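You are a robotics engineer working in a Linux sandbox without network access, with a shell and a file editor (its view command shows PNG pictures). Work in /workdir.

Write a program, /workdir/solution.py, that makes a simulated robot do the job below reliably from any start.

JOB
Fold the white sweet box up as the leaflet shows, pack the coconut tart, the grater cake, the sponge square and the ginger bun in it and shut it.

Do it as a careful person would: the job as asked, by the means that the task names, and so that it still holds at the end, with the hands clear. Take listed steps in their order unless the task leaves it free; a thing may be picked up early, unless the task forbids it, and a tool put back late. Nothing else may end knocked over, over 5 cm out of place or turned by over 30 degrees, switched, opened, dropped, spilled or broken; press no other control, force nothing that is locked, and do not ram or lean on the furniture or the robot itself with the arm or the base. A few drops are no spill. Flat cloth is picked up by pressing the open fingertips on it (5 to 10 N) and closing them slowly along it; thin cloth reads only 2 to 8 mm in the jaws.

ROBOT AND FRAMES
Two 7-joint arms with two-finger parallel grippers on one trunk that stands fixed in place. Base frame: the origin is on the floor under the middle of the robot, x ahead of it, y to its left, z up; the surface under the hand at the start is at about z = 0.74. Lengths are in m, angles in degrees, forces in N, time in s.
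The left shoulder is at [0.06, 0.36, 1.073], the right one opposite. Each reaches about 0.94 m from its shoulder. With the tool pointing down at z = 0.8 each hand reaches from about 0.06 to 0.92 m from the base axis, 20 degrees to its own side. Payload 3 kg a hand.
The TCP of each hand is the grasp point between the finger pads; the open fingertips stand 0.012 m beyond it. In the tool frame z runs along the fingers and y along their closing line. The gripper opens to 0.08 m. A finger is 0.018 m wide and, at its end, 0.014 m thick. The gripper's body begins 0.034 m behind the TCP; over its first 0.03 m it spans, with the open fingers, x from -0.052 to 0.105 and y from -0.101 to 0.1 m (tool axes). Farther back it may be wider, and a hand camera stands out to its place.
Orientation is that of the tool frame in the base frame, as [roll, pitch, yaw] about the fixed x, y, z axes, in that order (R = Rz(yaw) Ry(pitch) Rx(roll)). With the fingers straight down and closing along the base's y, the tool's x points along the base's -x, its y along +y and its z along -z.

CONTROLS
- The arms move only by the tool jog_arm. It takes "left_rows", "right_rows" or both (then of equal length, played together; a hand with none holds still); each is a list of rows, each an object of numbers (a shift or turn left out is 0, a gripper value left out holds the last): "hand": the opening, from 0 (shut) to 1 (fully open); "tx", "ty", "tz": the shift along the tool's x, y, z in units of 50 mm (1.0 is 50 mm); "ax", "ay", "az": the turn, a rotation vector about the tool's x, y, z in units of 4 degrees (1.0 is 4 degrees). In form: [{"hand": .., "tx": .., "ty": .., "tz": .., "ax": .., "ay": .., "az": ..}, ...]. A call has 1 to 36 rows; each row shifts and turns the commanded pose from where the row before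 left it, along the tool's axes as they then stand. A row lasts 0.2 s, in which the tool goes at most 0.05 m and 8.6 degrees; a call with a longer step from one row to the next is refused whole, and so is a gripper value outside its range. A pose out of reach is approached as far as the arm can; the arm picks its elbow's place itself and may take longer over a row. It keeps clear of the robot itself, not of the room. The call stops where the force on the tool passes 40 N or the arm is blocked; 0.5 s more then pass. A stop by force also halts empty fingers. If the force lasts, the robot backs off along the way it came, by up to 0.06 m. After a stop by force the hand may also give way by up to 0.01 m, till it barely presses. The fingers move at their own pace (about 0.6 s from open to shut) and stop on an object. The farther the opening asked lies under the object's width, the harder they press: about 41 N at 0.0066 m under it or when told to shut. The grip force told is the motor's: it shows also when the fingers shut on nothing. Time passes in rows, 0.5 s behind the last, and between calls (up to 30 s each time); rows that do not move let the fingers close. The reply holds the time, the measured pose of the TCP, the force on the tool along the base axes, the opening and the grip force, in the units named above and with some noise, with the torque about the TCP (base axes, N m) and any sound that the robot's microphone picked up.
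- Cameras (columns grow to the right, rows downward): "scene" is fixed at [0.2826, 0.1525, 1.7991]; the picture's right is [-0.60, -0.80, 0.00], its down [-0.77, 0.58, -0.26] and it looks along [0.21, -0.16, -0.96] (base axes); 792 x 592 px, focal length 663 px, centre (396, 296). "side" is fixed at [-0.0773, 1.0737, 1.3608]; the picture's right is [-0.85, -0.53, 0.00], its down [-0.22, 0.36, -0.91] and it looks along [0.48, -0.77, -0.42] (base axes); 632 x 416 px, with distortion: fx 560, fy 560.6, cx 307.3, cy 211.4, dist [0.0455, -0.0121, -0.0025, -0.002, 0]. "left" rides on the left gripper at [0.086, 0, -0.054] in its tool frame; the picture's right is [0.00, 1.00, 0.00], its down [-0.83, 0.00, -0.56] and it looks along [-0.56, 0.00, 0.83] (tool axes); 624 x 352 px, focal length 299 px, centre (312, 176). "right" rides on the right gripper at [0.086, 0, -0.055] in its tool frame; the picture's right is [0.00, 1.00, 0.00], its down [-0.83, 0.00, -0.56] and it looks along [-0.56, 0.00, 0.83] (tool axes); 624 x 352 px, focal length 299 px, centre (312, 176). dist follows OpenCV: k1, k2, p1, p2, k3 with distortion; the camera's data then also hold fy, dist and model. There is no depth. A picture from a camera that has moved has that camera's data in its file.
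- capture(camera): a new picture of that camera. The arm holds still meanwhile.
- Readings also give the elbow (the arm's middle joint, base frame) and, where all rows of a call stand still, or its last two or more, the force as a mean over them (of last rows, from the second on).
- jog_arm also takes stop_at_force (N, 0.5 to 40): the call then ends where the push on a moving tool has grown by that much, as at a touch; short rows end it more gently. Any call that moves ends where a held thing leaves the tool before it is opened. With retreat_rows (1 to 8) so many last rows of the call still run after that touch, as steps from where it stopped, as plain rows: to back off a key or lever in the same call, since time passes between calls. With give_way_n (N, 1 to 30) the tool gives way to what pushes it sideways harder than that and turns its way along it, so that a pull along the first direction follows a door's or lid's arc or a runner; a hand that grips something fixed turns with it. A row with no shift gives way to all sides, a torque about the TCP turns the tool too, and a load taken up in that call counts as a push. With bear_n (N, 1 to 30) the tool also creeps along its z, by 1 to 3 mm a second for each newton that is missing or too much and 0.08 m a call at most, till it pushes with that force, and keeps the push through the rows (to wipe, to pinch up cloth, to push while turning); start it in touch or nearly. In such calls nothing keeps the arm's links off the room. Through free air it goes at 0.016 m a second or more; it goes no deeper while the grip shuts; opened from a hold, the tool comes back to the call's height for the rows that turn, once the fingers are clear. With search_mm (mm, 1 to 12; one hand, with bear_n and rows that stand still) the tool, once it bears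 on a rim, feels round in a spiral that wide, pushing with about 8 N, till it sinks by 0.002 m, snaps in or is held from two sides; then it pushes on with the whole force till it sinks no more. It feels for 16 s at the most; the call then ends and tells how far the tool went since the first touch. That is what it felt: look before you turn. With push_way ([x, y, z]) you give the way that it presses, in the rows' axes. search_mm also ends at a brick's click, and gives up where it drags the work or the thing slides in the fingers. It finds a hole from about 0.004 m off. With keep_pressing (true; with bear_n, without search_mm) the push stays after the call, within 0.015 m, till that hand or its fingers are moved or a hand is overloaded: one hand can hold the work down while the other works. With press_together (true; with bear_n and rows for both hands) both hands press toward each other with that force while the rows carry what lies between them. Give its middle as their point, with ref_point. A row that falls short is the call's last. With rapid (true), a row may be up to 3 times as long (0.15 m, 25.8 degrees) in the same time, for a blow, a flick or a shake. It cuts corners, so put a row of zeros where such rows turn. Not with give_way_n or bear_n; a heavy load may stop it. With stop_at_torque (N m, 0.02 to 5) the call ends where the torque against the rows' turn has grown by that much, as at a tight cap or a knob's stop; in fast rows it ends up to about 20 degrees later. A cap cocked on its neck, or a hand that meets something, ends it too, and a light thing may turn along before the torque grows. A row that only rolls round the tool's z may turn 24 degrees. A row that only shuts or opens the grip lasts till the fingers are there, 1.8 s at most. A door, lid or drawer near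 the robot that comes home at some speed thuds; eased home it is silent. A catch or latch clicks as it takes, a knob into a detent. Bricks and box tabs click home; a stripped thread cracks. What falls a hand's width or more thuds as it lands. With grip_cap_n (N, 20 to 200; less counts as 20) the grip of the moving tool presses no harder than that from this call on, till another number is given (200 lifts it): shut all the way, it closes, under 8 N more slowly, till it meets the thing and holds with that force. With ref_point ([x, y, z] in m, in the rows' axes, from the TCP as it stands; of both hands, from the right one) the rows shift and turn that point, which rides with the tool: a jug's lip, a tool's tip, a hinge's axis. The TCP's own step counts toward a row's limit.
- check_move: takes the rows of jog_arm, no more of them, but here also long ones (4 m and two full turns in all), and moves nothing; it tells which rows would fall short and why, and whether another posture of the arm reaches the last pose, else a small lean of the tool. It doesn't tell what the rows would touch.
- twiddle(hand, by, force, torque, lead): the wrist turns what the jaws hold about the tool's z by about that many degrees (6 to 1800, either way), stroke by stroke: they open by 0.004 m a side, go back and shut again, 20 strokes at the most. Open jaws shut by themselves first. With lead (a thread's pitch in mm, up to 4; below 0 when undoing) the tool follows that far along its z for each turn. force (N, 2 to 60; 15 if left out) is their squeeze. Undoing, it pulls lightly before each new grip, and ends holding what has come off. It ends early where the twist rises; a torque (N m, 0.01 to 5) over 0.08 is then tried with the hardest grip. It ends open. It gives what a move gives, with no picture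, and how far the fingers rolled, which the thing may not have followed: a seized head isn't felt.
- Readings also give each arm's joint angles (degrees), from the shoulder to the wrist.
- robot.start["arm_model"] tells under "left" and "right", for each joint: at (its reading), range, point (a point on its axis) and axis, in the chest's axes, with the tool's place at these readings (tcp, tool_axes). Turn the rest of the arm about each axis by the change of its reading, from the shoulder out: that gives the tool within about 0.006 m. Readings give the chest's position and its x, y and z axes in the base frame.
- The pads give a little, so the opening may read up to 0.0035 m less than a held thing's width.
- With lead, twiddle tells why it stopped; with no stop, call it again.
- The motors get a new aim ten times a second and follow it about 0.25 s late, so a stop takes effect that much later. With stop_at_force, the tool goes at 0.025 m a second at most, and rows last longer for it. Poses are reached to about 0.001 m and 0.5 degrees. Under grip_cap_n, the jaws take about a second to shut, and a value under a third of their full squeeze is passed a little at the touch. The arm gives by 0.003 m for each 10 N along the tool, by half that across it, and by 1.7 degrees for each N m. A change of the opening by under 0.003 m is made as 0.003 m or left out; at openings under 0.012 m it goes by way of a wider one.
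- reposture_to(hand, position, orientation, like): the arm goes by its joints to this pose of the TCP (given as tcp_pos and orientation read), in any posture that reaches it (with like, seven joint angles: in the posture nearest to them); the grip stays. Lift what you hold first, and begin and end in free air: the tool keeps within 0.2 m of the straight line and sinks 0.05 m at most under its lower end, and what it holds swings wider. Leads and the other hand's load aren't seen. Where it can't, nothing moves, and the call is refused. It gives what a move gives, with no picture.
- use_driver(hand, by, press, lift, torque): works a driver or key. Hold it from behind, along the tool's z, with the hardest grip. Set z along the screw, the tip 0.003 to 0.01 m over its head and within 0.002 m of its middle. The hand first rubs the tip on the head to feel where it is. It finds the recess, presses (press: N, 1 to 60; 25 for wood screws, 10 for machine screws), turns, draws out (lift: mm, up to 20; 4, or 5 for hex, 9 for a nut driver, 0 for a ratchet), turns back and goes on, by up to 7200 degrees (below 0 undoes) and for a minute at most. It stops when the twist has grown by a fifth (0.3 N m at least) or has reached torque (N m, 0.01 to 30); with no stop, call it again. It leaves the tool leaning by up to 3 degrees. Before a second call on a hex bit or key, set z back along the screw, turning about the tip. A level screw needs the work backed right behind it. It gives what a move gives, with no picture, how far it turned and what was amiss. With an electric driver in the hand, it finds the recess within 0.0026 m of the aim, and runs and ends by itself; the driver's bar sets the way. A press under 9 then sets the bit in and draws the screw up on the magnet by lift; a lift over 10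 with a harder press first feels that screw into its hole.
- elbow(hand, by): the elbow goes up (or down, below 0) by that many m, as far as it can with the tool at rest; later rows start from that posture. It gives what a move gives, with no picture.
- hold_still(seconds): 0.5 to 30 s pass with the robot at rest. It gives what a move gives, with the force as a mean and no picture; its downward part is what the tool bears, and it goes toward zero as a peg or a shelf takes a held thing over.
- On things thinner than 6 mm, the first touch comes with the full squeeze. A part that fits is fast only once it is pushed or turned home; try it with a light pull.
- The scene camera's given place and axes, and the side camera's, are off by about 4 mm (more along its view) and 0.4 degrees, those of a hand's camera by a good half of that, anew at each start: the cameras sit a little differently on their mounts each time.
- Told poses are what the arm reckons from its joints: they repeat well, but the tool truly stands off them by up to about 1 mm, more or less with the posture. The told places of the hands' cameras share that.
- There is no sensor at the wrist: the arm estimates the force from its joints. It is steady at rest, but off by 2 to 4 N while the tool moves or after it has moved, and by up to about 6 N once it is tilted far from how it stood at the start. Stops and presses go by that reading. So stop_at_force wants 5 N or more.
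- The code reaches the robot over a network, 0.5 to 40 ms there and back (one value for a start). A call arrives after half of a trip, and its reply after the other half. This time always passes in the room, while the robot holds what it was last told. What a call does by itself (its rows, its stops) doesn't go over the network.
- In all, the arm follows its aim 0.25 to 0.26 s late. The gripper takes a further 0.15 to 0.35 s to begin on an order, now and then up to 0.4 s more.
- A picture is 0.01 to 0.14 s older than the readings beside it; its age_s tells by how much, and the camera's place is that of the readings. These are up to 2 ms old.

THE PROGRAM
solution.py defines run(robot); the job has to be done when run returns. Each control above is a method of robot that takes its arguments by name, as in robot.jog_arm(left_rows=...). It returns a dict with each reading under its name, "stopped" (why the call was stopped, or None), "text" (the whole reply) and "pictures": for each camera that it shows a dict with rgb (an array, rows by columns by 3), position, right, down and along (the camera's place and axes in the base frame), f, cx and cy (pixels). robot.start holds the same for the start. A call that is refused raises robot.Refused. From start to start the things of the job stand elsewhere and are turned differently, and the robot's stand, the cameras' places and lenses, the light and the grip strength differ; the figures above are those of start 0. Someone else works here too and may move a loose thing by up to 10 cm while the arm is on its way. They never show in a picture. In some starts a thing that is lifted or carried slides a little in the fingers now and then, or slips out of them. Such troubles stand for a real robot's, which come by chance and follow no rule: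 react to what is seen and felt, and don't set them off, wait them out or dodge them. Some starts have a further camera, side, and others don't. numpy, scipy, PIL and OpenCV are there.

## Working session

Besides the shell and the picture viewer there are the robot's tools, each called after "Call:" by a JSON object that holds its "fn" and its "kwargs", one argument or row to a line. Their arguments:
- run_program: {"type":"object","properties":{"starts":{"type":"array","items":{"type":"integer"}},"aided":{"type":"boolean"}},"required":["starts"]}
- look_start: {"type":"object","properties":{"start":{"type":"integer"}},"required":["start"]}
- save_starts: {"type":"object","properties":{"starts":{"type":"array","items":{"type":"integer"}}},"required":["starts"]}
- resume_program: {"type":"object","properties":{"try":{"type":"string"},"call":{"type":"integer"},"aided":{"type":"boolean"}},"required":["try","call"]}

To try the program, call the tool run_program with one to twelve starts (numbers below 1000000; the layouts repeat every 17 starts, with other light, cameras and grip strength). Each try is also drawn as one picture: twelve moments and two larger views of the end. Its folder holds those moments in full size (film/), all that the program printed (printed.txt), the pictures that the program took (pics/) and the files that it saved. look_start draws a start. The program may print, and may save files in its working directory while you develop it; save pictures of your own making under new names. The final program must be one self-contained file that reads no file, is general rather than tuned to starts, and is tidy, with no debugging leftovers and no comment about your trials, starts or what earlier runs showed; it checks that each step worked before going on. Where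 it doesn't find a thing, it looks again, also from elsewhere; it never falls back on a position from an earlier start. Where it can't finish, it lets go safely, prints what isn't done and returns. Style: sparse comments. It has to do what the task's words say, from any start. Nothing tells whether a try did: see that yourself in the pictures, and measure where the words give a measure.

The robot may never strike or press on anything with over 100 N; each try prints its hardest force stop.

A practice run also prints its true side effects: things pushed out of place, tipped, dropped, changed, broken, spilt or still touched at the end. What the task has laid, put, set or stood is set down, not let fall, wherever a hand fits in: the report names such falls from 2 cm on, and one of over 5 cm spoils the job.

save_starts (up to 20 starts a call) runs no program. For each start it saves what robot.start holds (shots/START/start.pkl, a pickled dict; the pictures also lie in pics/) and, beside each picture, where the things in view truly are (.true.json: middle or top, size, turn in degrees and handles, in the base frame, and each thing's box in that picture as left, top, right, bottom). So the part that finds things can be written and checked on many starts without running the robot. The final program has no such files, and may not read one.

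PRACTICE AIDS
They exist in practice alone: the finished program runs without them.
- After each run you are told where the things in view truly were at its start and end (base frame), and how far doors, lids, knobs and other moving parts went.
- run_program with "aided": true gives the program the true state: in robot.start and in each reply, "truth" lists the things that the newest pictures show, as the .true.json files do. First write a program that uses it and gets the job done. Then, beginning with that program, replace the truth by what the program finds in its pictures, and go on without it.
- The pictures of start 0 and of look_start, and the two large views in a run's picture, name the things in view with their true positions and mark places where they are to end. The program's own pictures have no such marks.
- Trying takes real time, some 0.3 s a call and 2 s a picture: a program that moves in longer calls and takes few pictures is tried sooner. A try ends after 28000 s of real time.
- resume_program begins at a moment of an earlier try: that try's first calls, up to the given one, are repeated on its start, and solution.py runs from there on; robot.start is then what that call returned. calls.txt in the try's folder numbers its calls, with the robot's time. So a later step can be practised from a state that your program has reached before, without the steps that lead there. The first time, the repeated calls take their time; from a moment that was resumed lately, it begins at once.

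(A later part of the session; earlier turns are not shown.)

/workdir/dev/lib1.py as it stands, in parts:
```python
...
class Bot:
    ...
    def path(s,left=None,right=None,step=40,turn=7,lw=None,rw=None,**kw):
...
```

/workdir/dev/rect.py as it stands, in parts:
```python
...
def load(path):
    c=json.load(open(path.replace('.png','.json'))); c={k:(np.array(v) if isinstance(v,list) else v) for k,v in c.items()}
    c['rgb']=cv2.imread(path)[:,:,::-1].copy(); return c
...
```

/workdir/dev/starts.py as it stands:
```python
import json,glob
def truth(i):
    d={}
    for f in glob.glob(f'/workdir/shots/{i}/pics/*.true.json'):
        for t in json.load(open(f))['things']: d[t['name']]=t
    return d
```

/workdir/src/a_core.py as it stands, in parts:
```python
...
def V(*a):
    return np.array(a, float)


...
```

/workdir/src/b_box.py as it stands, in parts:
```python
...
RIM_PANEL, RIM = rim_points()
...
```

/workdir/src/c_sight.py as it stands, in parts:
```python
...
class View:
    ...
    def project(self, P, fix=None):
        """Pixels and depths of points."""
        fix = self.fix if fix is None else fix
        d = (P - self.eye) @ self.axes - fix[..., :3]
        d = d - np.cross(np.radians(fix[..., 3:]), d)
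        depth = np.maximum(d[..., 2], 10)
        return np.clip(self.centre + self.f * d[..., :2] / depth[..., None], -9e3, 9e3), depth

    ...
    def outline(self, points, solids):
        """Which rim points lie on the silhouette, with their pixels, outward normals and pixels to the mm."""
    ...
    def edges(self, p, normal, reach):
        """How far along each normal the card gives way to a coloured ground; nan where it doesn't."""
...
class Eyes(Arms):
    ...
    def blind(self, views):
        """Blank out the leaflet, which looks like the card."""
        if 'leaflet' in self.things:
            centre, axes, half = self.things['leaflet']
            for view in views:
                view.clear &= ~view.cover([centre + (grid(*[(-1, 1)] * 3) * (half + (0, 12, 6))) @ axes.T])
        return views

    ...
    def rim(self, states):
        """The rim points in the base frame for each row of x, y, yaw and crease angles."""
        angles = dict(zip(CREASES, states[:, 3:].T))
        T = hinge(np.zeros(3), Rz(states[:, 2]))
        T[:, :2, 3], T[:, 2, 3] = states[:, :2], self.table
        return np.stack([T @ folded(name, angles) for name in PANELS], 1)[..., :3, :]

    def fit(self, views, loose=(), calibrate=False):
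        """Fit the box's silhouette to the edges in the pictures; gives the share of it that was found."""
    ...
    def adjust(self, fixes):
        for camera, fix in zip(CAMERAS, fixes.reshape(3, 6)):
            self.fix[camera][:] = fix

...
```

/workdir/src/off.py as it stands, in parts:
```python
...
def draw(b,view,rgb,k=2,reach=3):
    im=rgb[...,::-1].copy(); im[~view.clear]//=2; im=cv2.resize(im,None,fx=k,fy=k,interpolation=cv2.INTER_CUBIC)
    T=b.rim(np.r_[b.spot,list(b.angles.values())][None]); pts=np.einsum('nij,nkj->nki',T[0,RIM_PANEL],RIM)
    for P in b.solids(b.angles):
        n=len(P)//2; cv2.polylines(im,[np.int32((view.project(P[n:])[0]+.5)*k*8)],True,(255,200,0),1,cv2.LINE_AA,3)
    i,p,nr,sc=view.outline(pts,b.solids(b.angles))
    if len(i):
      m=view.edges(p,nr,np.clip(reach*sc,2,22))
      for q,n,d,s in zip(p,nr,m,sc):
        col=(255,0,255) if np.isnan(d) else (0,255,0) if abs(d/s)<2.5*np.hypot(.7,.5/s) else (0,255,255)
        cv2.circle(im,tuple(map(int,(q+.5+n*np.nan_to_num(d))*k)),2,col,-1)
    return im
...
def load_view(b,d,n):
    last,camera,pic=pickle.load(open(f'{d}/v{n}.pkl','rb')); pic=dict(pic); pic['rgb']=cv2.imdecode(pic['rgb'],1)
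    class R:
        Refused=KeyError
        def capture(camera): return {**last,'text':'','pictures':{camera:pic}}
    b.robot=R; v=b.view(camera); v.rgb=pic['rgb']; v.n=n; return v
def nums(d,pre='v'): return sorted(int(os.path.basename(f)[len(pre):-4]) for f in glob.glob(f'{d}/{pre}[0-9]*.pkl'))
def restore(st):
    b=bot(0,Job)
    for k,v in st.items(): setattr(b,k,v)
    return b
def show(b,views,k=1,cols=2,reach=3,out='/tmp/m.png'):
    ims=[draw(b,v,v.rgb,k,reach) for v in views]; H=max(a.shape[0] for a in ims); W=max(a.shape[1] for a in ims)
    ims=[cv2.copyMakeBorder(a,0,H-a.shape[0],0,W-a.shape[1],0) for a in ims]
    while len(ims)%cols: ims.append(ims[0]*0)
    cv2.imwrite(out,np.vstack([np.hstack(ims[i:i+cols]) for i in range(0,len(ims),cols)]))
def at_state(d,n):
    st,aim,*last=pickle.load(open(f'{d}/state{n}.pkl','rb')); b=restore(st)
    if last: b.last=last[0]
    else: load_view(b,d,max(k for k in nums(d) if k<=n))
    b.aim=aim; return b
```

```bash
cd /workdir && ls dev; cat dev/t33.py | head -80; grep -h "" runs/05[0-3]*/log.txt | cut -c1-200 | head -80
```

```text
box.py
clear.py
col.py
core.py
crop.py
dbg.py
geo.py
kin.py
lay.py
lay2.py
lib1.py
lib2.py
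maps.py
mont.py
off.py
old
rect.py
starts.py
steps.py
t20.py
t21.py
t22.py
t23.py
t24.py
t25.py
t26.py
t27.py
t28.py
t29.py
t30.py
t31.py
t32.py
t33.py
t34.py
t35.py
t36.py
t37.py
t38.py
t39.py
t40.py
t41.py
t42.py
t43.py
t44.py
t45.py
t46.py
t47.py
t48.py
t49.py
t50.py
t51.py
t52.py
t53.py
t54.py
t55.py
t56.py
def setup(b):
    b.frame(); b.fixtures=[(V(872,54,873)+Rz(7)@V(-11,0,-9),Rz(7)@Ry(26.8),V(20,210,150))]
    b.clutter=[(b.origin,b.axes,V(130,340,60))]
def pry(c,a,w0,press):
    x0=c.length-w0-14
    dx,dz=c.length*cosd(a)+1.5*sind(a)-x0, c.length*sind(a)-1.5*cosd(a)-1.5+0.5
    lean=-np.degrees(np.arctan2(dz,dx))
    return c.pose(x0,1.5-press,lean,-(np.hypot(dx,dz)+14)/2)
def main(b):
    setup(b); h='right'
    R=b.pose(h)[1]
    b.go(h,(V(0,-83.5,70),R),width=0); b.go(h,(V(0,-83.5,59),R),step=2); b.wait(3); b.st('top',h); log(b.last['text'][-300:], list(b.last.keys()))
    b.shift(h,dz=60); b.st('rel'); b.park(h); b.frame()
    h='left'
    work=b.choose({r:[moved(pry(c,0,74,0),dz=70),pry(c,0,74,0),pry(c,55,74,0)] for r in (0,180) for c in [Crease(77,230,0,41,r)]},(h,)); b.start(work)
    c=Crease(77,230,0,41,work.key)
    p=c.pose(41+4,-1,2.2,37)
    b.go(h,moved(p,dz=6),width=74); b.go(h,p,step=3); b.st('low',h)
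    b.go(h,c.pose(41-1.5,-1,2.2,37),step=3); b.st('touch',h); b.frame()
    b.go(h,pry(c,0,74,8),step=3); b.st('press',h)
    b.grip(h,0,grip_cap_n=20); b.st('squeeze',h)
    for a in (8,16,28,40,55):
        b.go(h,pry(c,a,74,8),turn=2); b.st(f'pry{a}',h)
    b.wait(2); b.grip(h,80); b.st('open',h); b.shift(h,dz=10,step=3); b.st('up',h); b.cap('side')
4 plan left (0, 126, 90, 18, 180) room 47/47 [-71.  32.  63. 144. -24.  28. -85.]
6 repost left 240.3 [  20.     1.3  -22.9  143.8    4.1   43.5 -101. ] [   7.6    1.2  -10.6  143.6    3.9   43.9 -100.7]
11 hold l[  0.  129.9  16.8] e[0.  0.2 6.6] F[-3.5 -0.5 21.8] w70.0/0 RB=82 LB=82 LF=61 LS=83 RF?=60 RS=84 box[0. 0. 2.] -6 t0
11 plan right 0 room 49/47 [  33.   28.   11.  121.   -6.   29. -126.]
16 stroke60 r[   1.6 -130.8   60. ] e[ 1.6 -2.1  2. ] F[ 0.7 -7.   6.3] w61.1/3 RB=82 LB=82 LF=60 WT=45 LS?=83 IW=16 RF=60 RS?=84 box[0.7 3.1 1. ] -6 t0
17 rel RB=82 LB=82 LF=60 WT=21 LS?=83 IW=3 RF=60 RS?=84 box[0.7 3.1 2. ] -6 t0
21 shut r[  -0.2 -176.4   30.8] e[-0.2  1.2  5.6] F[-1.2  1.2 11.5] w8.9/44 RB=82 LB=82 LF=60 WT=20 LS?=83 IW=11 RF=60 RS?=84 box[0.7 3.1 2. ] -6 t0
22 flip r[   0.1 -156.8   52.8] e[ 0.1 -1.3  0.7] F[-0.1 -0.8  2.6] w2.0/43 RB=82 LB=82 LF=60 WT=48 LS?=83 IW=18 RF=60 RS?=84 box[1.8 2.2 1. ] -6 t0
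23 carry r[   0.5 -144.1   71.3] e[ 0.5 -0.7  0. ] F[ 3.  -2.1  0.7] w2.0/44 RB=82 LB=82 LF=60 FW=13 WT=49 LS?=83 IW=15 RF=60 RS?=84 box[1.8 2.2 3. ] -6 t1
24 carry r[   0.6 -127.    86.5] e[ 0.6 -1.5 -0.3] F[ 0.5 -5.1 -0.4] w2.0/44 BW=2 RB=82 LB=82 LF=63 FW=28 WT=50 LS?=83 IW=12 RF=63 RS?=84 box[1.8 2.2 4. ] -6 t2
25 carry r[   0.6 -103.2   97.1] e[0.6 0.  0.1] F[ 3.2 -1.3 -0.1] w2.0/44 RB=82 LB=82 LF=74 FW=54 WT=39 LS?=83 IW=8 RF=74 RS?=84 box[1.8 2.2 2. ] -6 t0
26 carry r[  0.5 -79.3 100.8] e[ 0.5 -0.9  0.1] F[ 3.1 -2.4 -0.4] w2.0/44 RB=82 LB=82 LF=83 FW=72 WT=32 LS?=83 IW=6 RF=82 RS?=84 box[1.8 2.2 2. ] -6 t0
30 rel r[   0.5 -131.4  119.4] e[ 0.5  0.3 -0.7] F[0.7 1.4 0.5] w30.0/0 RB=82 LB=82 LF=63 FW=38 WT=26 LS?=83 IW=6 RF=63 RS?=84 box[0.8 2.1 2. ] -6 t0
32 behind r[   0.1 -191.    74. ] e[0.1 0.  0. ] F[ 2.1  0.5 -0.2] w52.1/0 RB=82 LB=82 LF=63 FW=38 WT=26 LS?=83 IW=6 RF=63 RS?=84 box[0.8 2.1 2. ] -6 t0
33 roll(-100, 68) r[   0.2 -125.8   81.7] e[0.2 0.2 1.7] F[1.4 0.1 3.3] w51.8/0 RB=82 LB=82 LF=78 FW=63 WT=58 LS?=83 IW=14 RF=79 RS?=84 box[0.8 2.1 1. ] -6 t0
34 roll(-70, 68) r[  0.6 -95.7  80.6] e[0.6 0.3 0.6] F[ 2.  -1.9  1.9] w51.8/0 RB=82 LB=82 LF=110 FW=92 WT=47 LS?=83 IW=11 RF=110 RS?=84 box[0.8 2.1 1. ] -6 t0
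35 roll(-52, 58) r[  2.4 -82.9  74.1] e[ 2.4 -4.9  4.1] F[ -0.6 -17.6  11.5] w49.8/0 RB=82 LB=82 LF=121 FW=97 WT=48 LS?=83 IW=17 RF=124 RS?=84 box[2.6 4.3 1. ] -6 t0
36 roll(-47, 48) r[  2.8 -78.5  71.5] e[ 2.8 -5.5 11.5] F[ -1.4 -22.9  27.4] w49.2/0 RB=82 LB=82 LF=123 FW=97 WT=47 LS=76 IW=23 RF=126 RS?=84 box[2.6 4.3 1. ] -6 t0
37 jog_arm TEXT [] STOP stopped in row 2 (right hand): the force on the tool passed its limit at 47 N (the readings are from after the stop); the commanded pose is now the measured one
TROUBLE stopped in row 2 (right hand): the force on the tool passed its limit at 47 N (the readings are from after the stop); the commanded pose is now the measured one
37 halt l[  2.7 136.5  16.9] e[2.7 6.8 6.7] F[1.4 0.1 2.8] w69.6/0 r[  5.3 -77.4  74.2] e[0. 0. 0.] F[4.7 1.5 8.1] w51.8/0 RB=82 LB=82 LF=119 FW=96 WT=50 LS=76 IW=18 RF=119 RS?=84 box[5.1 8.6 1. ] -6 
2 behind r[  -0.7 -196.8   85.3] e[-0.7  0.4  0.5] F[-0.   2.2  1.1] w52.1/0 IW=6 LB=82 RB=82 WT=26 FW=38 RF=63 LF=63 box[0. 0. 2.] -6 t0
3 roll(38, 32, 45) r[   0.2 -183.5   85.6] e[ 0.2 -0.3  0.8] F[ 1.  -1.   0.7] w51.8/0 IW=6 LB=82 RB=82 WT=29 FW=38 RF=63 LF=63 box[0. 0. 2.] -6 t0
4 roll(50, 60, 45) r[  -0.2 -145.5   95.2] e[-0.2 -0.   1. ] F[ 0.7 -0.9  1.3] w51.8/0 IW=8 LB=82 RB=82 WT=37 FW=58 RF=76 LF=76 box[0. 0. 1.] -6 t0
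5 roll(62, 80, 45) r[   0.1 -115.8   89.2] e[0.1 0.2 2.5] F[ 0.7 -1.3  3.1] w51.8/0 IW=14 LB=82 RB=82 WT=52 FW=70 RF=82 LF=82 box[0. 0. 1.] -6 t0
6 roll(74, 95, 44) r[ -0.  -95.7  77.3] e[-0.   1.9  5.4] F[2.5 0.9 8.9] w52.1/0 IW=18 LB=82 RB=82 WT=60 FW=83 RF=103 LF=102 box[0. 0. 1.] -6 t0
7 roll(82, 108, 30) r[  0.  -85.9  67.3] e[0.  3.6 7.1] F[ 2.   2.8 13.2] w52.1/1 IW=20 LB=82 RB=82 WT=66 FW=91 RF=115 LF=114 RS=84 box[0. 0. 1.] -6 t0
8 roll(86, 130, 30) r[ -0.  -88.2  54.5] e[-0.   1.4  4.6] F[4.7 2.1 7.9] w52.1/0 IW=18 LB=82 RB=82 WT=97 FW=89 RF=90 LF=90 RS=90 box[0. 0. 1.] -6 t0
9 roll(88, 155, 29) r[ -0.3 -93.3  47.6] e[-0.3  3.2  4.7] F[2.8 7.4 6.5] w52.5/3 IW=40 LB=82 RB=82 WT=98 FW=89 RF=90 LF=90 RS=90 box[0. 0. 2.] -6 t0
12 jog_arm TEXT [] STOP stopped in row 3 (left hand): the force on the tool passed its limit at 40 N (the readings are from after the stop); the commanded pose is now the measured one
TROUBLE stopped in row 3 (left hand): the force on the tool passed its limit at 40 N (the readings are from after the stop); the commanded pose is now the measured one
12 halt l[  1.  129.6  17. ] e[ 0.7 -0.5  6.8] F[ 1.6 -2.1  3.1] w70.0/0 r[ -1.8 -87.   48.4] e[0. 0. 0.] F[3.6 3.2 1.8] w13.5/44 IW=75 LB=82 RB=82 WT=88 FW=89 RF=90 LF?=90 RS=90 LS=90 box[-0.5 -5.1  
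1 w40 r[ -0.4 -87.8  42.7] e[-0.4 -0.8 -0.3] F[1.4 2.9 5.5] w40.6/1 WT=97 FW=88 IW=52 RF=90 LF=90 LB=82 RB=82 RS?=90 LS=90 box[ 0.1 -1.   1. ] -7 t0
2 w30 r[ -1.1 -82.9  40.8] e[-1.1 -0.9 -2.2] F[2.6 4.7 2.5] w30.0/2 WT=97 FW=88 IW=55 RF=90 LF=90 LB=82 RB=82 RS?=90 LS=90 box[ 0.1 -1.   1. ] -7 t0
3 w22 r[ -1.1 -81.4  40.1] e[-1.1 -1.4 -2.9] F[2.2 3.7 3.2] w22.4/1 WT=97 FW=89 IW=58 RF=90 LF=90 LB=82 RB=82 RS?=90 LS=90 box[ 0.1 -1.   2. ] -7 t0
5 free r[ -0.7 -83.1  39.8] e[-0.7 -3.1 -3.2] F[1.3 1.8 2.8] w22.4/2 WT=97 FW=89 IW=55 RF=90 LF=90 LB=82 RB=82 RS=90 LS=90 box[ 0.6 -5.   1. ] -6 t0
6 deep r[  0.5 -83.5  27.7] e[ 0.5 -2.5  1.7] F[ 1.4  1.5 12.9] w23.1/5 WT=97 FW=89 IW=62 RF=90 LF=90 LB=82 RB=82 RS=90 LS=90 box[-0.3 -6.1  1. ] -6 t0
7 pinch r[  0.1 -85.6  26.6] e[ 0.1 -2.1  0.6] F[ 3.8  3.3 10.5] w8.9/44 WT=77 FW=90 IW=104 RF=90 LF=90 LB=82 RB=82 RS=89 LS=89 box[-0.8 -2.1  2. ] -6 t0
8 pinch r[  0.1 -85.7  26.6] e[ 0.1 -2.2  0.6] F[3.6 3.5 9.7] w8.9/44 WT=77 FW=90 IW=103 RF=90 LF=90 LB=82 RB=81 RS=89 LS=89 box[-0.8 -2.1  1. ] -6 t0
10 open WT=78 FW=90 IW=101 RF=90 LF=90 LB=82 RB=81 RS=89 LS=89 box[-0.7 -3.1  1. ] -6 t0
11 rel WT=78 FW=90 IW=101 RF=90 LF=90 LB=82 RB=81 RS=89 LS=89 box[-0.7 -3.1  1. ] -6 t0
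2 jog_arm TEXT ['heard: click, click'] STOP None
3 top r[ -0.2 -82.   64.7] e[-0.2  1.5  5.7] F[-0.2  1.8 10.1] w0.0/34 WT=81 IW=98 FW=90 LB=82 RB=81 RS=89 LS=89 box[0. 0. 1.] -6 t0

right_ft_torque: [-0.25, 0.22, -0.02]
right_width: 0.0
right_grip_force: 34.4
right_joint angles: [37.4, 40.0, 12.2, 102.9, -13.2, 39.0, -116.8]
right_elbow: [0.26, -0.185, 1.263]
chest position: [-0.0001, -0.0001, 1.073]
chest axes: [[1.0, 0.0, 0.0002], [0.0, 1.0, 0.0001], [-0.0002, -0.0001, 1.0]] ['stopped', 'text', 't', 'left_tcp_pos', 'left_orientation', 'left_ft_force', 'left_mean force', 'left_ft_torque', 'left_w
4 rel WT=81 IW=98 FW=90 LB=82 RB=81 RS=89 LS=89 box[0. 0. 2.] -6 t0
6 plan left 0 room 49/99 [-38.  28.  29. 126. -25.  34. -86.]
10 low l[ 86.  230.3  14.1] e[0.5 0.3 0.2] F[0.8 0.6 0.7] w73.9/0 WT?=81 IW=98 FW?=90 LB=82 RB=81 RS=89 LS=89 box[0. 0. 2.] -6 t0
11 touch l[ 80.4 230.5  14.3] e[0.4 0.5 0.4] F[ 1.7 -0.2  0.2] w73.9/0 WT?=81 IW=98 FW?=90 LB=82 RB=81 RS=89 LS=89 box[0. 0. 1.] -6 t0
12 press l[ 81.9 230.3  13.5] e[0.5 0.3 8. ] F[-6.3 -1.6 19.1] w73.9/0 WT?=81 IW=98 FW?=90 LB=82 RB=81 RS=89 LS=89 box[0. 0. 2.] -6 t0
13 jog_arm TEXT [] STOP stopped in row 1 (left hand): the force on the tool passed its limit at 40 N (the readings are from after the stop); the commanded pose is now the measured one
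TROUBLE stopped in row 1 (left hand): the force on the tool passed its limit at 40 N (the readings are from after the stop); the commanded pose is now the measured one
13 halt l[ 82.4 230.4  13.7] e[0. 0. 0.] F[ 1.1 -0.1  0.8] w70.0/0 r[  89.7 -871.3  335.6] e[ 0.3  0.5 -0.3] F[ 0.7  3.  -1. ] w0.0/34 WT?=81 IW=98 FW?=90 LB=82 RB=81 RS=89 LS=89 box[0. 0. 2.] -6 t0
```

```bash
cd /workdir && cat src/vl.py; python src/vl.py runs/092_start10 290 1.3; grep -h " over " runs/092_*/log.txt | cut -c1-150 | head -12
```

```text
# vl.py dir n [k]: redo look n offline and draw it
import sys; sys.path.insert(0,'/workdir/src')
from off import *
def redo(d,n):
    st,vs,loose,T,F=pickle.load(open(f'{d}/look{n}.pkl','rb'))
    b=restore(st); views=b.blind([load_view(b,d,k) for k in vs]); return b,views,loose,T,F
if __name__=='__main__':
    d,n=sys.argv[1],int(sys.argv[2]); b,views,loose,T,F=redo(d,n)
    if 'true' in sys.argv: b.angles.update(T); b.spot=F
    elif 'prior' not in sys.argv:
        try: b.look(views=views,loose=loose)
        except Trouble as t: print(t)
    print(b.spot,F,{k:(round(a),T.get(k)) for k,a in b.angles.items() if abs(a)>2})
    show(b,views,k=float(sys.argv[3]) if len(sys.argv)>3 else 1,cols=2)
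[560.2 200.9   1.4] [565.  202.    3.2] {'front': (29, 38.5), 'top': (41, 26.3), 'inner': (6, 4.7), 'far side': (87, None), 'far back ear': (90, 88.3), 'far front ear': (65, 63.1), 'near side': (83, None), 'near back ear': (89, 88.5), 'near front ear': (59, 62.9)}
187 over l[61.  9. 36.] e[ 1.  -0.5  5.8] w0.0/24 RB=-22 RS=146 RF=-21 LS=61 box[-0.5  1.7  1. ] 0 t0
203 over l[-60.  10.  35.] e[-0.   0.2  4.5] w0.0/24 RB=-6 RS=83 RF=-6 LB=-26 LS=147 LF=-26 box[2.4 1.4 1. ] -0 t0
171 over l[62. 10. 36.] e[ 1.7 -0.2  6.2] w0.0/24 LS=60 RS=145 RB=-20 RF=-19 box[-1.5  1.   1. ] 0 t0
182 over l[-59.  10.  36.] e[1.6 0.2 5.6] w0.0/24 LS=146 LB=-22 LF=-22 RS=83 RB=-6 RF=-5 box[4.1 1.5 1. ] -1 t0
158 over l[62. 10. 36.] e[2.1 0.4 6.2] w0.0/24 RS=145 RF=-20 RB=-20 LS=61 box[-0.8  1.4  1. ] -1 t0
169 over l[-59.  10.  35.] e[ 1.5 -0.   5.3] w0.0/25 RS=84 RF=-6 RB?=-6 LF=-23 LS=146 LB=-23 box[3.5 0.4 1. ] -1 t0
168 over l[62. 10. 36.] e[2.1 0.3 6.1] w0.0/28 RS=146 RF=-20 LS=60 RB=-21 box[-0.7  3.1  1. ] 1 t0
179 over l[-60.  10.  35.] e[ 0.5 -0.5  4.6] w0.0/29 RS=84 RF=-6 LS=147 LF=-25 LB=-25 RB=-6 box[2.5 3.1 1. ] -1 t0
```

View /tmp/m.png

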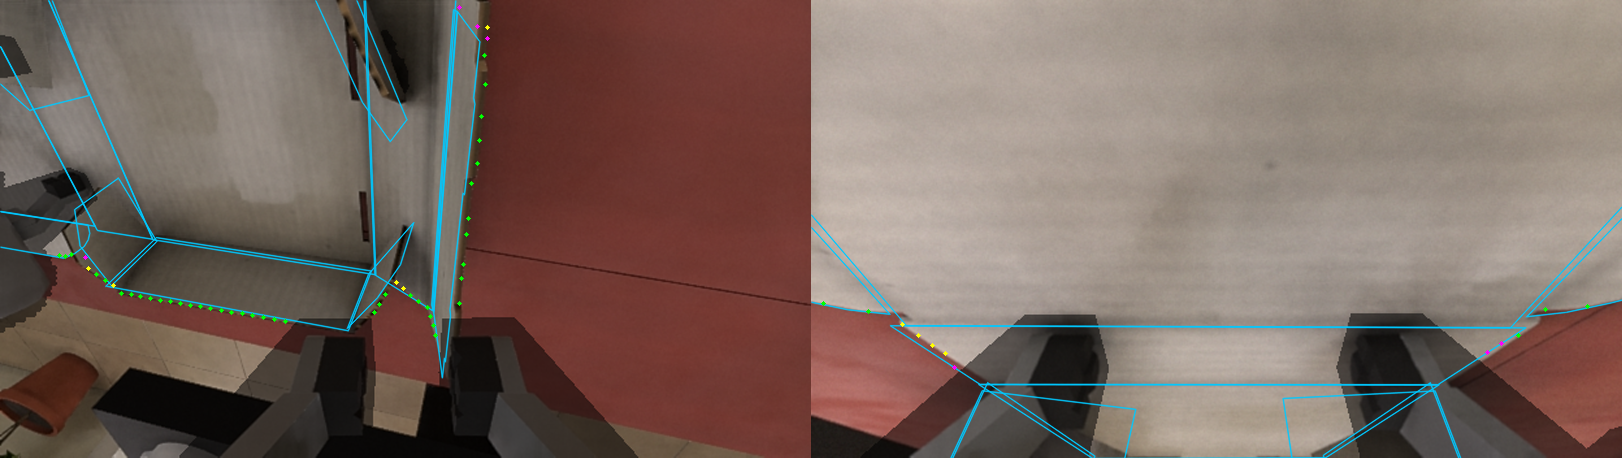

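```bash
cd /workdir && echo "### 7"; sed -n '/== raise_front/,$p' runs/092_start7/log.txt | cut -c1-230; echo "### 8"; cut -c1-220 runs/092_start8/log.txt | tail -32; echo "### 0";  cut -c1-220 runs/092_start0/log.txt | tail -22
```

```text
### 7
252 == raise_front t=345
252 plan r 0 room 31
255 look rl d2 sh0.87 [566. 159.   2.] err[ 3.1 -3.5  0.3] RB=83(88) RF=65(60) 0.2s
258 squeeze r[   1. -157.   13.] e[ 1.1 -5.6  0.2] w60.8/5 RS?=84 RF=60 LS?=84 LF=60 LB=88 RB=88 box[-1.9  4.6  2. ] -0 t0
260 stroke r[   1. -130.   59.] e[ 1.3 -1.8  0.8] w60.1/2 FW=2 WT=44 RS?=84 RF=60 IW=14 LS?=84 LF=59 LB=88 RB=88 box[-1.8  6.6  1. ] 1 t0
264 look rl d3 sh0.87 [567. 161.   3.] err[ 2.6 -3.8 -0.1] WT=20(21)~2.5 RB=83(88) RF=65(60) 0.3s
268 shut r[   0. -177.   28.] e[0.3 0.5 4.2] w8.6/38 WT=24 RS?=84 RF=60 IW=8 LS?=84 LF=59 LB=88 RB=88 box[-2.4  3.9  2. ] 0 t0
270 flip r[   0. -157.   53.] e[ 0.4 -1.4  0.5] w2.1/37 FW=5 WT=49 RS?=84 RF=60 IW=14 LS?=84 LF=59 LB=88 RB=88 box[-2.5  2.9  1. ] 0 t0
272 front up r[  1. -80. 100.] e[ 1.  -1.8 -0.2] w2.1/38 FW=71 WT=36 RS?=84 RF=82 IW=3 LS?=84 LF=82 LB=88 RB=88 box[-2.5  2.9  2. ] -1 t0
278 look rl d10 sh0.85 [560. 158.  -0.] err[-3.5 -6.2 -2.2] FW=23(37)~3.9 WT=47(26)~5.9 IW=7(1) RB=83(88) 0.5s
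278 TROUBLE the front rests at 23 degrees
278 halt l[ -0. 136.  17.] e[1.7 1.1 6.7] w69.9/0 r[  14. -132.  142.] e[0.2 0.2 0.3] w22.1/0 FW=37 WT=26 RS?=84 RF=62 LS?=84 LF?=62 LB=88 RB=88 box[3.5 6.2 2. ] 2 t0
END t=382 pics 80
### 8
69 squeeze l[99. 26. 14.] e[4.8 0.6 1.6] w62.3/5 RS=2 box[-0.9  1.6  1. ] 0 t0
71 stroke l[84. 27. 49.] e[3.  1.8 0. ] w61.4/3 RS=47 box[-1.8  2.1  1. ] 0 t0
75 look lr d1 sh0.84 [567. 160.  26.] err[ 0.9 -1.2 -0. ] RS=22(22)~1.0 0.4s
77 plan l (0, 122) room 30
81 look ls d2 sh0.88 [566. 158.  25.] err[ 0.6 -0.7  0.1]  0.3s
85 shut l[121.  -0.  26.] e[ 0.6 -0.4  2.7] w11.9/23 RS=27 box[-0.3  0.9  1. ] -0 t0
87 flip l[101.  -0.  48.] e[ 0.5 -0.1 -0.7] w2.7/23 RS=62 box[-3.4  1.3  2. ] -0 t1
89 bent l[56.  0. 45.] e[ 1.1  0.  -0.5] w2.3/23 RS=119 box[-0.3  0.9  2. ] 1 t0
95 look ls d1 sh0.86 [566. 159.  25.] err[ 0.7 -0.7 -0.3] RS=71(68)~1.1 0.4s
95 == fold_side -1 t=128
95 carry [565.7 159.3  25.5] [560. 200.   4.]
95 plan l 0 room 62
98 look ls d1 sh0.84 [565. 159.  26.] err[ 0.2 -1.2 -0.2]  0.2s
102 seize l[96. 40. 47.] e[-0.2 -0.1 -0.4] w2.5/24 RS=70 box[-1.9  1.1  2. ] -1 t0
108 look ls d0 sh0.96 [560. 200.   4.] err[ 0.3 -1.  -0.1]  0.3s
108 make_room tilt 3.4s
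108 plan r (-104, -45, 225, 25, 180) room 41
112 look rs d1 sh0.97 [560. 201.   4.] err[-0.  -0.4 -0.1]  0.3s
115 hold r[-108.  -48.   17.] e[0.  0.1 7.6] w0.0/18 RS=68 box[0.  0.4 2. ] 0 t0
115 plan l 0 room 65
118 look lr d2 sh0.87 [562. 200.   3.] err[ 2.2 -0.5 -0.6]  0.2s
122 seize l[97. 22. 50.] e[-0.3  0.2  0.1] w2.3/23 RS=70 box[-2.1  0.7  2. ] 1 t0
125 tilt l[ 28.  21. 174.] e[ 0.1 -1.1 -0. ] w2.5/23 r[-110.  -48.   20.] e[-0.3  1.2 10.1] w0.0/17 RB=2 BW=4 RS=50 LS=38 box[-26.1   1.1  65. ] 1 t44
137 look slr d1 sh0.97 [562. 201.   3.] err[ 1.6 -0.9  0.1] LS=21(18)~0.7 0.5s
137 make_room near flip 0.2s
137 plan r (0, 110) room 49
141 look rs d1 sh0.98 [560. 201.   3.] err[ 0.1 -1.2  0.1]  0.2s
145 shut r[-119.    1.   24.] e[0.5 0.7 3.4] w12.1/23 RS=68 LS=23 box[2.  2.1 1. ] -0 t0
147 flip r[-99.  -0.  49.] e[-0.4 -0.2  0.1] w5.8/23 RS=68 LS=43 box[14.9  0.4  6. ] -0 t3
147 TROUBLE the card is not in the jaws
147 halt l[-35. 467. 336.] e[ 1.  -1.1 -0.4] w22.3/0 r[-99.  -0.  49.] e[-0.4 -0.2  0.1] w5.8/23 RS=68 LS=43 box[14.9  0.4  6. ] -0 t3
END t=193 pics 44
### 0
44 hold r[-48. -48.  17.] e[0.3 0.9 8.5] w70.0/0  box[0.4 1.  1. ] 1 t0
44 plan l 0 room 28
47 look lr d2 sh0.89 [534. 143.   4.] err[-0.1 -1.2 -0.2]  0.2s
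50 squeeze l[99. 27. 14.] e[5.1 2.1 1.7] w61.4/5  box[-0.8  1.2  1. ] 1 t0
52 stroke l[81. 26. 49.] e[0.  0.9 0.2] w60.1/0  box[-1.8  1.3  1. ] 1 t0
56 look lr d4 sh0.93 [532. 146.   5.] err[-0.4  2.2  0. ] RS=0(1)~0.9 0.3s
59 squeeze l[99. 27. 15.] e[5.  2.3 2. ] w61.6/6 RS=2 box[-0.8 -1.2  1. ] 1 t0
61 stroke l[84. 28. 50.] e[3.2 2.6 1. ] w60.7/3 RS=48 box[-1.8 -1.1  1. ] 1 t0
65 look lr d3 sh0.77 [530. 145.   6.] err[-1.5  0.4  0.1] RS=21(23)~1.7 0.3s
67 plan l (0, 122) room 30
72 look ls d3 sh0.86 [530. 143.   6.] err[-0.4 -0.3 -0.3]  0.2s
76 shut l[120.   0.  29.] e[0.4 0.1 5.5] w9.9/41 RS=31 box[0.5 1.3 1. ] -1 t0
78 flip l[100.   1.  48.] e[ 0.   0.6 -0.2] w2.2/41 RS=65 box[-2.4  1.6  2. ] -1 t0
80 bent l[56.  1. 45.] e[ 0.6  0.5 -0.3] w2.2/41 RS=120 box[-0.5  1.4  2. ] 0 t0
86 look ls d1 sh0.74 [530. 143.   5.] err[ 0.8 -0.7 -0.5] RS=73(68)~1.7 0.4s
86 == fold_side -1 t=120
86 carry [529.8 143.3   5.3] [560. 235.   4.]
86 plan l 0 room 66
89 LOOK FAILED sh0.69 [530. 143.   5.] err[ 0.8 -0.7 -0.5] RS=73(68)
89 TROUBLE the box does not look as it should
89 halt l[ 95.  40. 118.] e[0.2 0.5 0.2] w22.0/0 r[-106. -802.  336.] e[0.2 0.9 0.1] w70.0/0 RS=68 box[-0.7  0.7  1. ] 1 t0
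END t=126 pics 29
```

```bash
cd /workdir && grep -E " look |==|CHEAT" runs/092_start7/log.txt | cut -c1-140; for k in 0 1 2 8 10; do echo $k; grep -E " look " runs/092_start$k/log.txt | sed -E 's/.*look ([a-z]+) .*err\[([^]]*)\].*/\1:\2/' | tr -s ' ' | tr '\n' '|'; echo; done
```

```text
0 == survey t=0
38 == fold_side 1 t=55
41 look ls d1 sh0.96 [593. 155.  23.] err[-0.3 -0.7 -0.3]  0.3s
48 look ls d4 sh0.92 [541. 136.  22.] err[ 0.6 -0.1 -0.2]  0.2s
51 look rs d4 sh0.91 [539. 132.  22.] err[-1.5 -3.5 -0.3]  0.2s
57 look lr d4 sh0.92 [542. 134.  22.] err[ 1.1 -1.6  0. ]  0.2s
66 look lr d3 sh0.92 [541. 134.  23.] err[ 2.7 -2.2 -0. ] RS=0(1)~0.7 0.3s
75 look lr d4 sh0.83 [538. 133.  24.] err[ 0.6 -3.1  0.1] RS=18(21)~1.1 0.3s
81 look ls d2 sh0.96 [537. 134.  24.] err[ 0.5 -0.6 -0.2]  0.3s
95 look ls d2 sh0.95 [537. 136.  24.] err[ 0.9  1.3 -0.2] RS=72(69)~0.7 0.4s
95 == fold_side -1 t=130
98 look ls d0 sh0.96 [537. 136.  24.] err[ 0.8  1.  -0.2]  0.3s
108 look ls d0 sh0.98 [560. 165.   4.] err[ 0.9  0.1 -0.1]  0.3s
112 look rs d2 sh0.98 [560. 163.   4.] err[ 0.9 -1.9 -0.2]  0.3s
118 look lr d2 sh0.94 [560. 165.   4.] err[ 0.8  0.2 -0.4]  0.2s
137 look slr d4 sh0.98 [560. 162.   3.] err[ 1.7 -4.3 -0.4] LS=21(19)~0.7 0.5s
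141 look rs d2 sh0.98 [559. 164.   3.] err[ 1.1 -2.2 -0.2]  0.2s
155 look rs d3 sh0.97 [561. 164.   3.] err[ 2.1 -0.1 -0.3] LS=60(60)~1.4 0.4s
155 == fold_back_corners t=210
158 look rs d4 sh0.97 [561. 160.   3.] err[ 2.  -4.4 -0.2]  0.2s
161 == overfold_side 1 t=218
164 look lr d2 sh0.86 [560. 161.   2.] err[-0.2 -3.1 -0.7]  0.2s
172 look lr d8 sh0.73 [553. 162.   4.] err[-6.2 -1.8  1.3] RS=86(84)~14.7 0.4s
172 == overfold_side -1 t=235
175 look lr d7 sh0.91 [560. 161.   3.] err[ 0.7 -3.2  0.1]  0.2s
183 look lr d4 sh0.93 [563. 160.   2.] err[ 1.1 -4.   0.1] LS=85(84)~15.0 0.3s
183 == fold_ear 1 1 t=250
186 look lr d4 sh0.85 [561. 163.   2.] err[-0.7 -0.6 -0.3]  0.2s
198 look lr d5 sh0.92 [564. 159.   3.] err[ 0.6 -3.6  0. ] RB=83(88)~3.0 0.4s
198 == fold_ear -1 1 t=272
201 look lr d3 sh0.90 [564. 162.   3.] err[ 1.  -1.  -0.3]  0.2s
213 look lr d2 sh0.92 [564. 160.   2.] err[ 0.9 -3.2 -0.5] RB=83(88) LB=86(88)~2.3 0.3s
215 == fold_front t=296
219 look ls d4 sh0.97 [563. 163.   2.] err[ 0.2  0.3 -0.4] RB=83(88) 0.3s
222 == fold_ear 1 -1 t=306
225 look rl d5 sh0.87 [564. 159.   3.] err[ 0.8 -4.4 -0.3] RB=83(88) 0.2s
237 look rl d2 sh0.91 [565. 158.   3.] err[ 1.5 -5.2 -0.2] RB=83(88) RF=65(60)~5.1 0.3s
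237 == fold_ear -1 -1 t=325
240 look rl d1 sh0.86 [566. 157.   3.] err[ 2.1 -5.9 -0.4] RB=83(88) 0.2s
252 look rl d2 sh0.91 [566. 157.   2.] err[ 3.1 -5.1 -0.3] RB=83(88) RF=65(60) LF=61(60)~2.3 0.5s
252 == raise_front t=345
255 look rl d2 sh0.87 [566. 159.   2.] err[ 3.1 -3.5  0.3] RB=83(88) RF=65(60) 0.2s
264 look rl d3 sh0.87 [567. 161.   3.] err[ 2.6 -3.8 -0.1] WT=20(21)~2.5 RB=83(88) RF=65(60) 0.3s
278 look rl d10 sh0.85 [560. 158.  -0.] err[-3.5 -6.2 -2.2] FW=23(37)~3.9 WT=47(26)~5.9 IW=7(1) RB=83(88) 0.5s
0
rs:-0.3 -1. -0.4|lr:-0.1 -1.2 -0.2|lr:-0.4 2.2 0. |lr:-1.5 0.4 0.1|ls:-0.4 -0.3 -0.3|ls: 0.8 -0.7 -0.5|89 TROUBLE the box does not look as it should|
1
rs:-0.4 0.6 -0.1|lr: 0.5 -1. -0.1|lr:-0.4 -2.7 -0.2|lr: 0. -3.4 -0.2|lr: 0.2 0. -0.1|ls:-0.2 -0.2 -0. |ls: 0. -0.5 -0.2|ls:-0.2 -0.4 -0.2|ls:-0.6 -0.7 -0.3|rs:-1. 0.2 -0.3|lr: 1.9 -1.6 -0.1|slr: 2. -1.2 -0.3|rs: 0. -1.2 -0.3|rs:-1. -1.4 -0.3|ls: 0.6 -1.2 -0.3|ls: 0.3 -1. -0.2|rs: 0.2 0.1 -0.2|lr: 0.6 -0.7 -0.3|lr: 0. -1.4 -0.2|lr:-0.3 -1.6 -0. |lr: 0. -1.3 -0.1|lr:-0.4 -0.9 -0.3|lr: 0.2 -1.3 -0.3|lr:-0.3 -0.7 -0.2|lr: 0.2 -0.7 -0.3|ls: 0.6 -0.3 -0.4|rl: 0.1 0.2 -0.4|rl: 0.4 -0.1 -0.6|rl: 0.2 -0.8 -0.5|rl:-0.6 -0.9 -0.6|rl:-0. -1. -0.5|rl: 0.6 -0.6 -0.3|rl:-3.7 0.1 -1.4|rl:-2. 0.2 -1.1|
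2
rs: 1.6 -0.5 0.3|lr:-0.9 0.4 0.2|lr:-0. 0.7 0.1|lr: 0.3 -0.6 0.2|ls:0.4 0.3 0.2|ls: 0.8 -0.8 0.2|ls: 0.5 -0.2 0.2|ls: 0.4 -0.2 0.2|rs: 0.8 0.6 -0.1|lr: 0.4 -0.6 -0.1|slr: 2.1 -0.1 -0.1|rs:1.2 0.8 0.1|rs:1.1 1.2 0.3|rs:0.7 0.1 0.4|lr: 0.9 -1.3 0.3|lr: 0.6 -1. 0.3|lr:-0.5 -0.6 0.5|lr: 0.5 -0.5 -0. |lr: 0.9 -1.2 0.1|lr: 0.2 -1.2 0.2|lr: 0.4 -0.6 0.2|lr: 0.5 -0.8 0. |ls:0.7 0.4 0.1|rl: 0.5 -0.5 0.1|rl: 0.5 -0.5 0.2|rl:0.2 0.4 0.1|rl:-0. -0.7 0.1|rl: 0. -1.7 0.2|rl: 0.2 -1.7 0.1|rl:-0.5 -0.7 0.2|rl:-2.2 -0.4 -0.4|rl:-2.3 -0.8 -0.2|
8
ls:1.4 0.1 0.1|ls: 0.1 -0.5 -0. |rs:-0.4 -1.2 -0.1|lr: 0.8 -0.8 0. |lr: 1.5 -1.1 0.3|lr: 0.9 -1.2 -0. |ls: 0.6 -0.7 0.1|ls: 0.7 -0.7 -0.3|ls: 0.2 -1.2 -0.2|ls: 0.3 -1. -0.1|rs:-0. -0.4 -0.1|lr: 2.2 -0.5 -0.6|slr: 1.6 -0.9 0.1|rs: 0.1 -1.2 0.1|
10
rs:-1.1 0.3 -0.4|lr: 1.6 -0.4 -0.2|lr: 0.9 -1. -0.3|lr: 1.5 -0.3 -0.5|lr: 1.6 2.3 -0.3|ls: 1.6 0.1 -0.5|ls: 1.1 0.2 -0.2|rs:-0.3 0. -0.3|lr: 1.4 -0. -0.3|slr: 1.6 -1. -0.6|ls: 1.1 -0.9 -0.6|ls: 1.1 0.1 -0.3|ls: 1. 0.5 -0.3|ls: 1.5 0.2 -0.3|rs: 0.5 -0.9 -0.3|lr: 0.6 -0.9 -0.5|lr: 3.2 -0.6 -0.9|lr:-0. -1.7 -0.1|lr: 1.3 -1.9 -0.5|lr: 0.4 -0.4 -0.3|lr: 0.4 -0.9 -0.4|lr:-0.3 -1.1 -0.3|lr: 1.1 -0.5 -0.2|ls: 0.8 -0.4 -0.3|rl: 0.4 -0.8 -0.4|rl: 0.1 -1. -0.3|rl:-0.3 -1.5 -0.4|rl:-0.3 -2. -0.5|rl: 1.1 -1.9 -0.3|rl: 1.3 -2.1 -0.5|rl: 0.5 -1.4 -0.4|rl:-4.8 -1.1 -1.7|rl:-3.2 -1.4 -1.7|
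```

```bash
cd /workdir && cat > src/cal.py <<'E'
# cal.py dir: camera offsets that best explain all looks of a run, given the true box
import sys; sys.path.insert(0,'/workdir/src')
from off import *
def rows(b,views,reach):
    T=b.rim(np.r_[b.spot,list(b.angles.values())][None]); points=np.einsum('nij,nkj->nki',T[0,RIM_PANEL],RIM)
    solids=b.solids(b.angles); out=[]
    for view in views:
        index,p,normal,scale=view.outline(points,solids)
        if not len(index): continue
        miss=view.edges(p,normal,np.clip(reach*scale,2,22))/scale; noise=np.hypot(.7,.5/scale)
        fx=view.fix+np.vstack([np.zeros(6),.01*np.eye(6)])
        mv=view.project(points[index,0][None],fx[:,None])[0]
        J=((mv[1:]-mv[0])*normal).sum(-1).T/.01/scale[:,None]
        w=np.nan_to_num(1/(2*noise)/np.hypot(1,miss/np.maximum(.4*reach,noise)))
        out.append((view.camera,J*w[:,None],np.nan_to_num(miss)*w,miss))
    return out
def data(d):
    L=[]
    for n in nums(d,'look'):
        st,vs,loose,T,F=pickle.load(open(f'{d}/look{n}.pkl','rb'))
        if F is None: continue
        b=restore(st); views=b.blind([load_view(b,d,k) for k in vs]); b.angles.update(T); b.spot=F; L.append((b,views))
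    return L
def best(L):
    fix={c:v.copy() for c,v in L[0][0].fix.items()}
    for reach in (6,4,3,2,2):
        A={c:[np.diag(1/V(4,4,6,.4,.4,.4))] for c in fix}; B={c:[-fix[c]/V(4,4,6,.4,.4,.4)] for c in fix}; M={c:[] for c in fix}
        for b,views in L:
            for v in views: v.fix=fix[v.camera]
            for c,J,r,m in rows(b,views,reach): A[c].append(J); B[c].append(r); M[c].append(m)
        for c in fix: fix[c]+=np.linalg.lstsq(np.vstack(A[c]),np.concatenate(B[c]),rcond=None)[0]
    return fix,{c:np.nanmedian(np.abs(np.concatenate(M[c]))) for c in fix}
if __name__=='__main__':
    np.set_printoptions(precision=2)
    for d in sys.argv[1:]:
        L=data(d); f0={c:v.copy() for c,v in L[0][0].fix.items()}; f,m=best(L); print(d)
        for c in f: print('  ',c[0],f0[c],f[c],'%.2f'%m[c])
        pickle.dump(f,open(f'{d}/truefix.pkl','wb'))
E
python src/cal.py runs/092_start7 runs/092_start10 runs/092_start1 runs/092_start2 runs/088_start3
```

```text
runs/092_start7
   s [-1.56  2.08 -8.29 -0.15  0.12  0.14] [ -3.1  -10.92 -14.31  -0.65   0.21  -0.12] 0.51
   l [-0.95  0.26  2.96 -0.36 -0.11 -0.16] [-1.18  0.38  2.6  -0.3  -0.17 -0.3 ] 0.43
   r [ 0.93  1.54  3.54 -0.1  -0.18  0.78] [ 1.33  3.11  5.85 -0.32  0.15 -0.07] 1.07
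runs/092_start10
   s [-1.18 -0.37  2.66  0.36 -0.45  0.54] [ 0.43  7.29  2.96  0.65 -0.53  0.19] 0.51
   l [-1.76  0.23 -1.33 -0.08 -0.11  0.3 ] [-3.27  0.1  -2.36  0.06  0.05 -0.01] 0.35
   r [ 0.48  0.12  1.13 -0.13 -0.28  0.35] [-0.96  0.96  1.4  -0.14 -0.05  0.1 ] 0.45
runs/092_start1
   s [-0.64 -1.47 -2.73 -0.13 -0.1   0.14] [-6.99 -4.92 -4.62 -0.26  0.22 -0.16] 0.54
   l [ 1.98 -0.54 -1.74 -0.24 -0.04  0.28] [ 1.21 -0.45 -2.75 -0.19  0.08  0.09] 0.38
   r [ 2.01 -0.69  5.47 -0.16 -0.16  0.09] [ 1.22 -0.15  5.73 -0.16 -0.06 -0.2 ] 0.44
runs/092_start2
   s [ 2.66 -0.98 -3.76  0.2  -0.05 -0.08] [ 0.91  6.02 -4.96  0.48  0.1   0.14] 0.71
   l [ 2.98  0.12 -3.96 -0.14  0.3  -0.16] [ 3.6  -0.3  -4.56 -0.18  0.17  0.  ] 0.31
   r [-0.05  0.19 -1.69  0.07  0.22  0.  ] [ 0.22  0.88 -1.66  0.26  0.33  0.14] 0.49
runs/088_start3
   s [-2.86  2.65  6.26  0.09  0.17 -0.06] [-9.7   7.6   4.2   0.34  0.46 -0.01] 0.56
   l [-0.81 -3.13 -0.49 -0.19  0.03 -0.1 ] [ 0.28 -3.26 -0.81 -0.14 -0.16  0.05] 0.39
   r [-0.94 -1.06 -0.62  0.18 -0.03 -0.08] [-2.02 -0.17 -1.1   0.18  0.13 -0.11] 0.47
```

```bash
cd /workdir && cat > src/sv.py <<'E'
# sv.py dir: redo the survey's calibration and draw it
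import sys; sys.path.insert(0,'/workdir/src')
from off import *
def survey(d):
    n=nums(d,'state')[1]; b=at_state(d,n); vs=[k for k in nums(d) if k<=n]
    b.adjust(np.zeros(18)); views=b.blind([load_view(b,d,k) for k in vs]); return b,[views[0]]+views[3:]
if __name__=='__main__':
    np.set_printoptions(precision=2)
    d=sys.argv[1]; b,views=survey(d); print(b.spot); print(b.fit(views,calibrate=True),b.spot,b.fix)
    show(b,[v for v in views if v.camera==sys.argv[2]],k=.9,cols=3)
E
python src/sv.py runs/092_start7 right
```

```text
[593.63 155.36  23.4 ]
0.9865255052935515 [593.62 155.34  23.39] {'scene': array([-1.24,  2.2 , -8.54, -0.14,  0.11,  0.14]), 'left': array([-0.94,  0.01,  2.88, -0.41, -0.11, -0.15]), 'right': array([ 0.95,  1.67,  3.68, -0.1 , -0.19,  0.75])}
```

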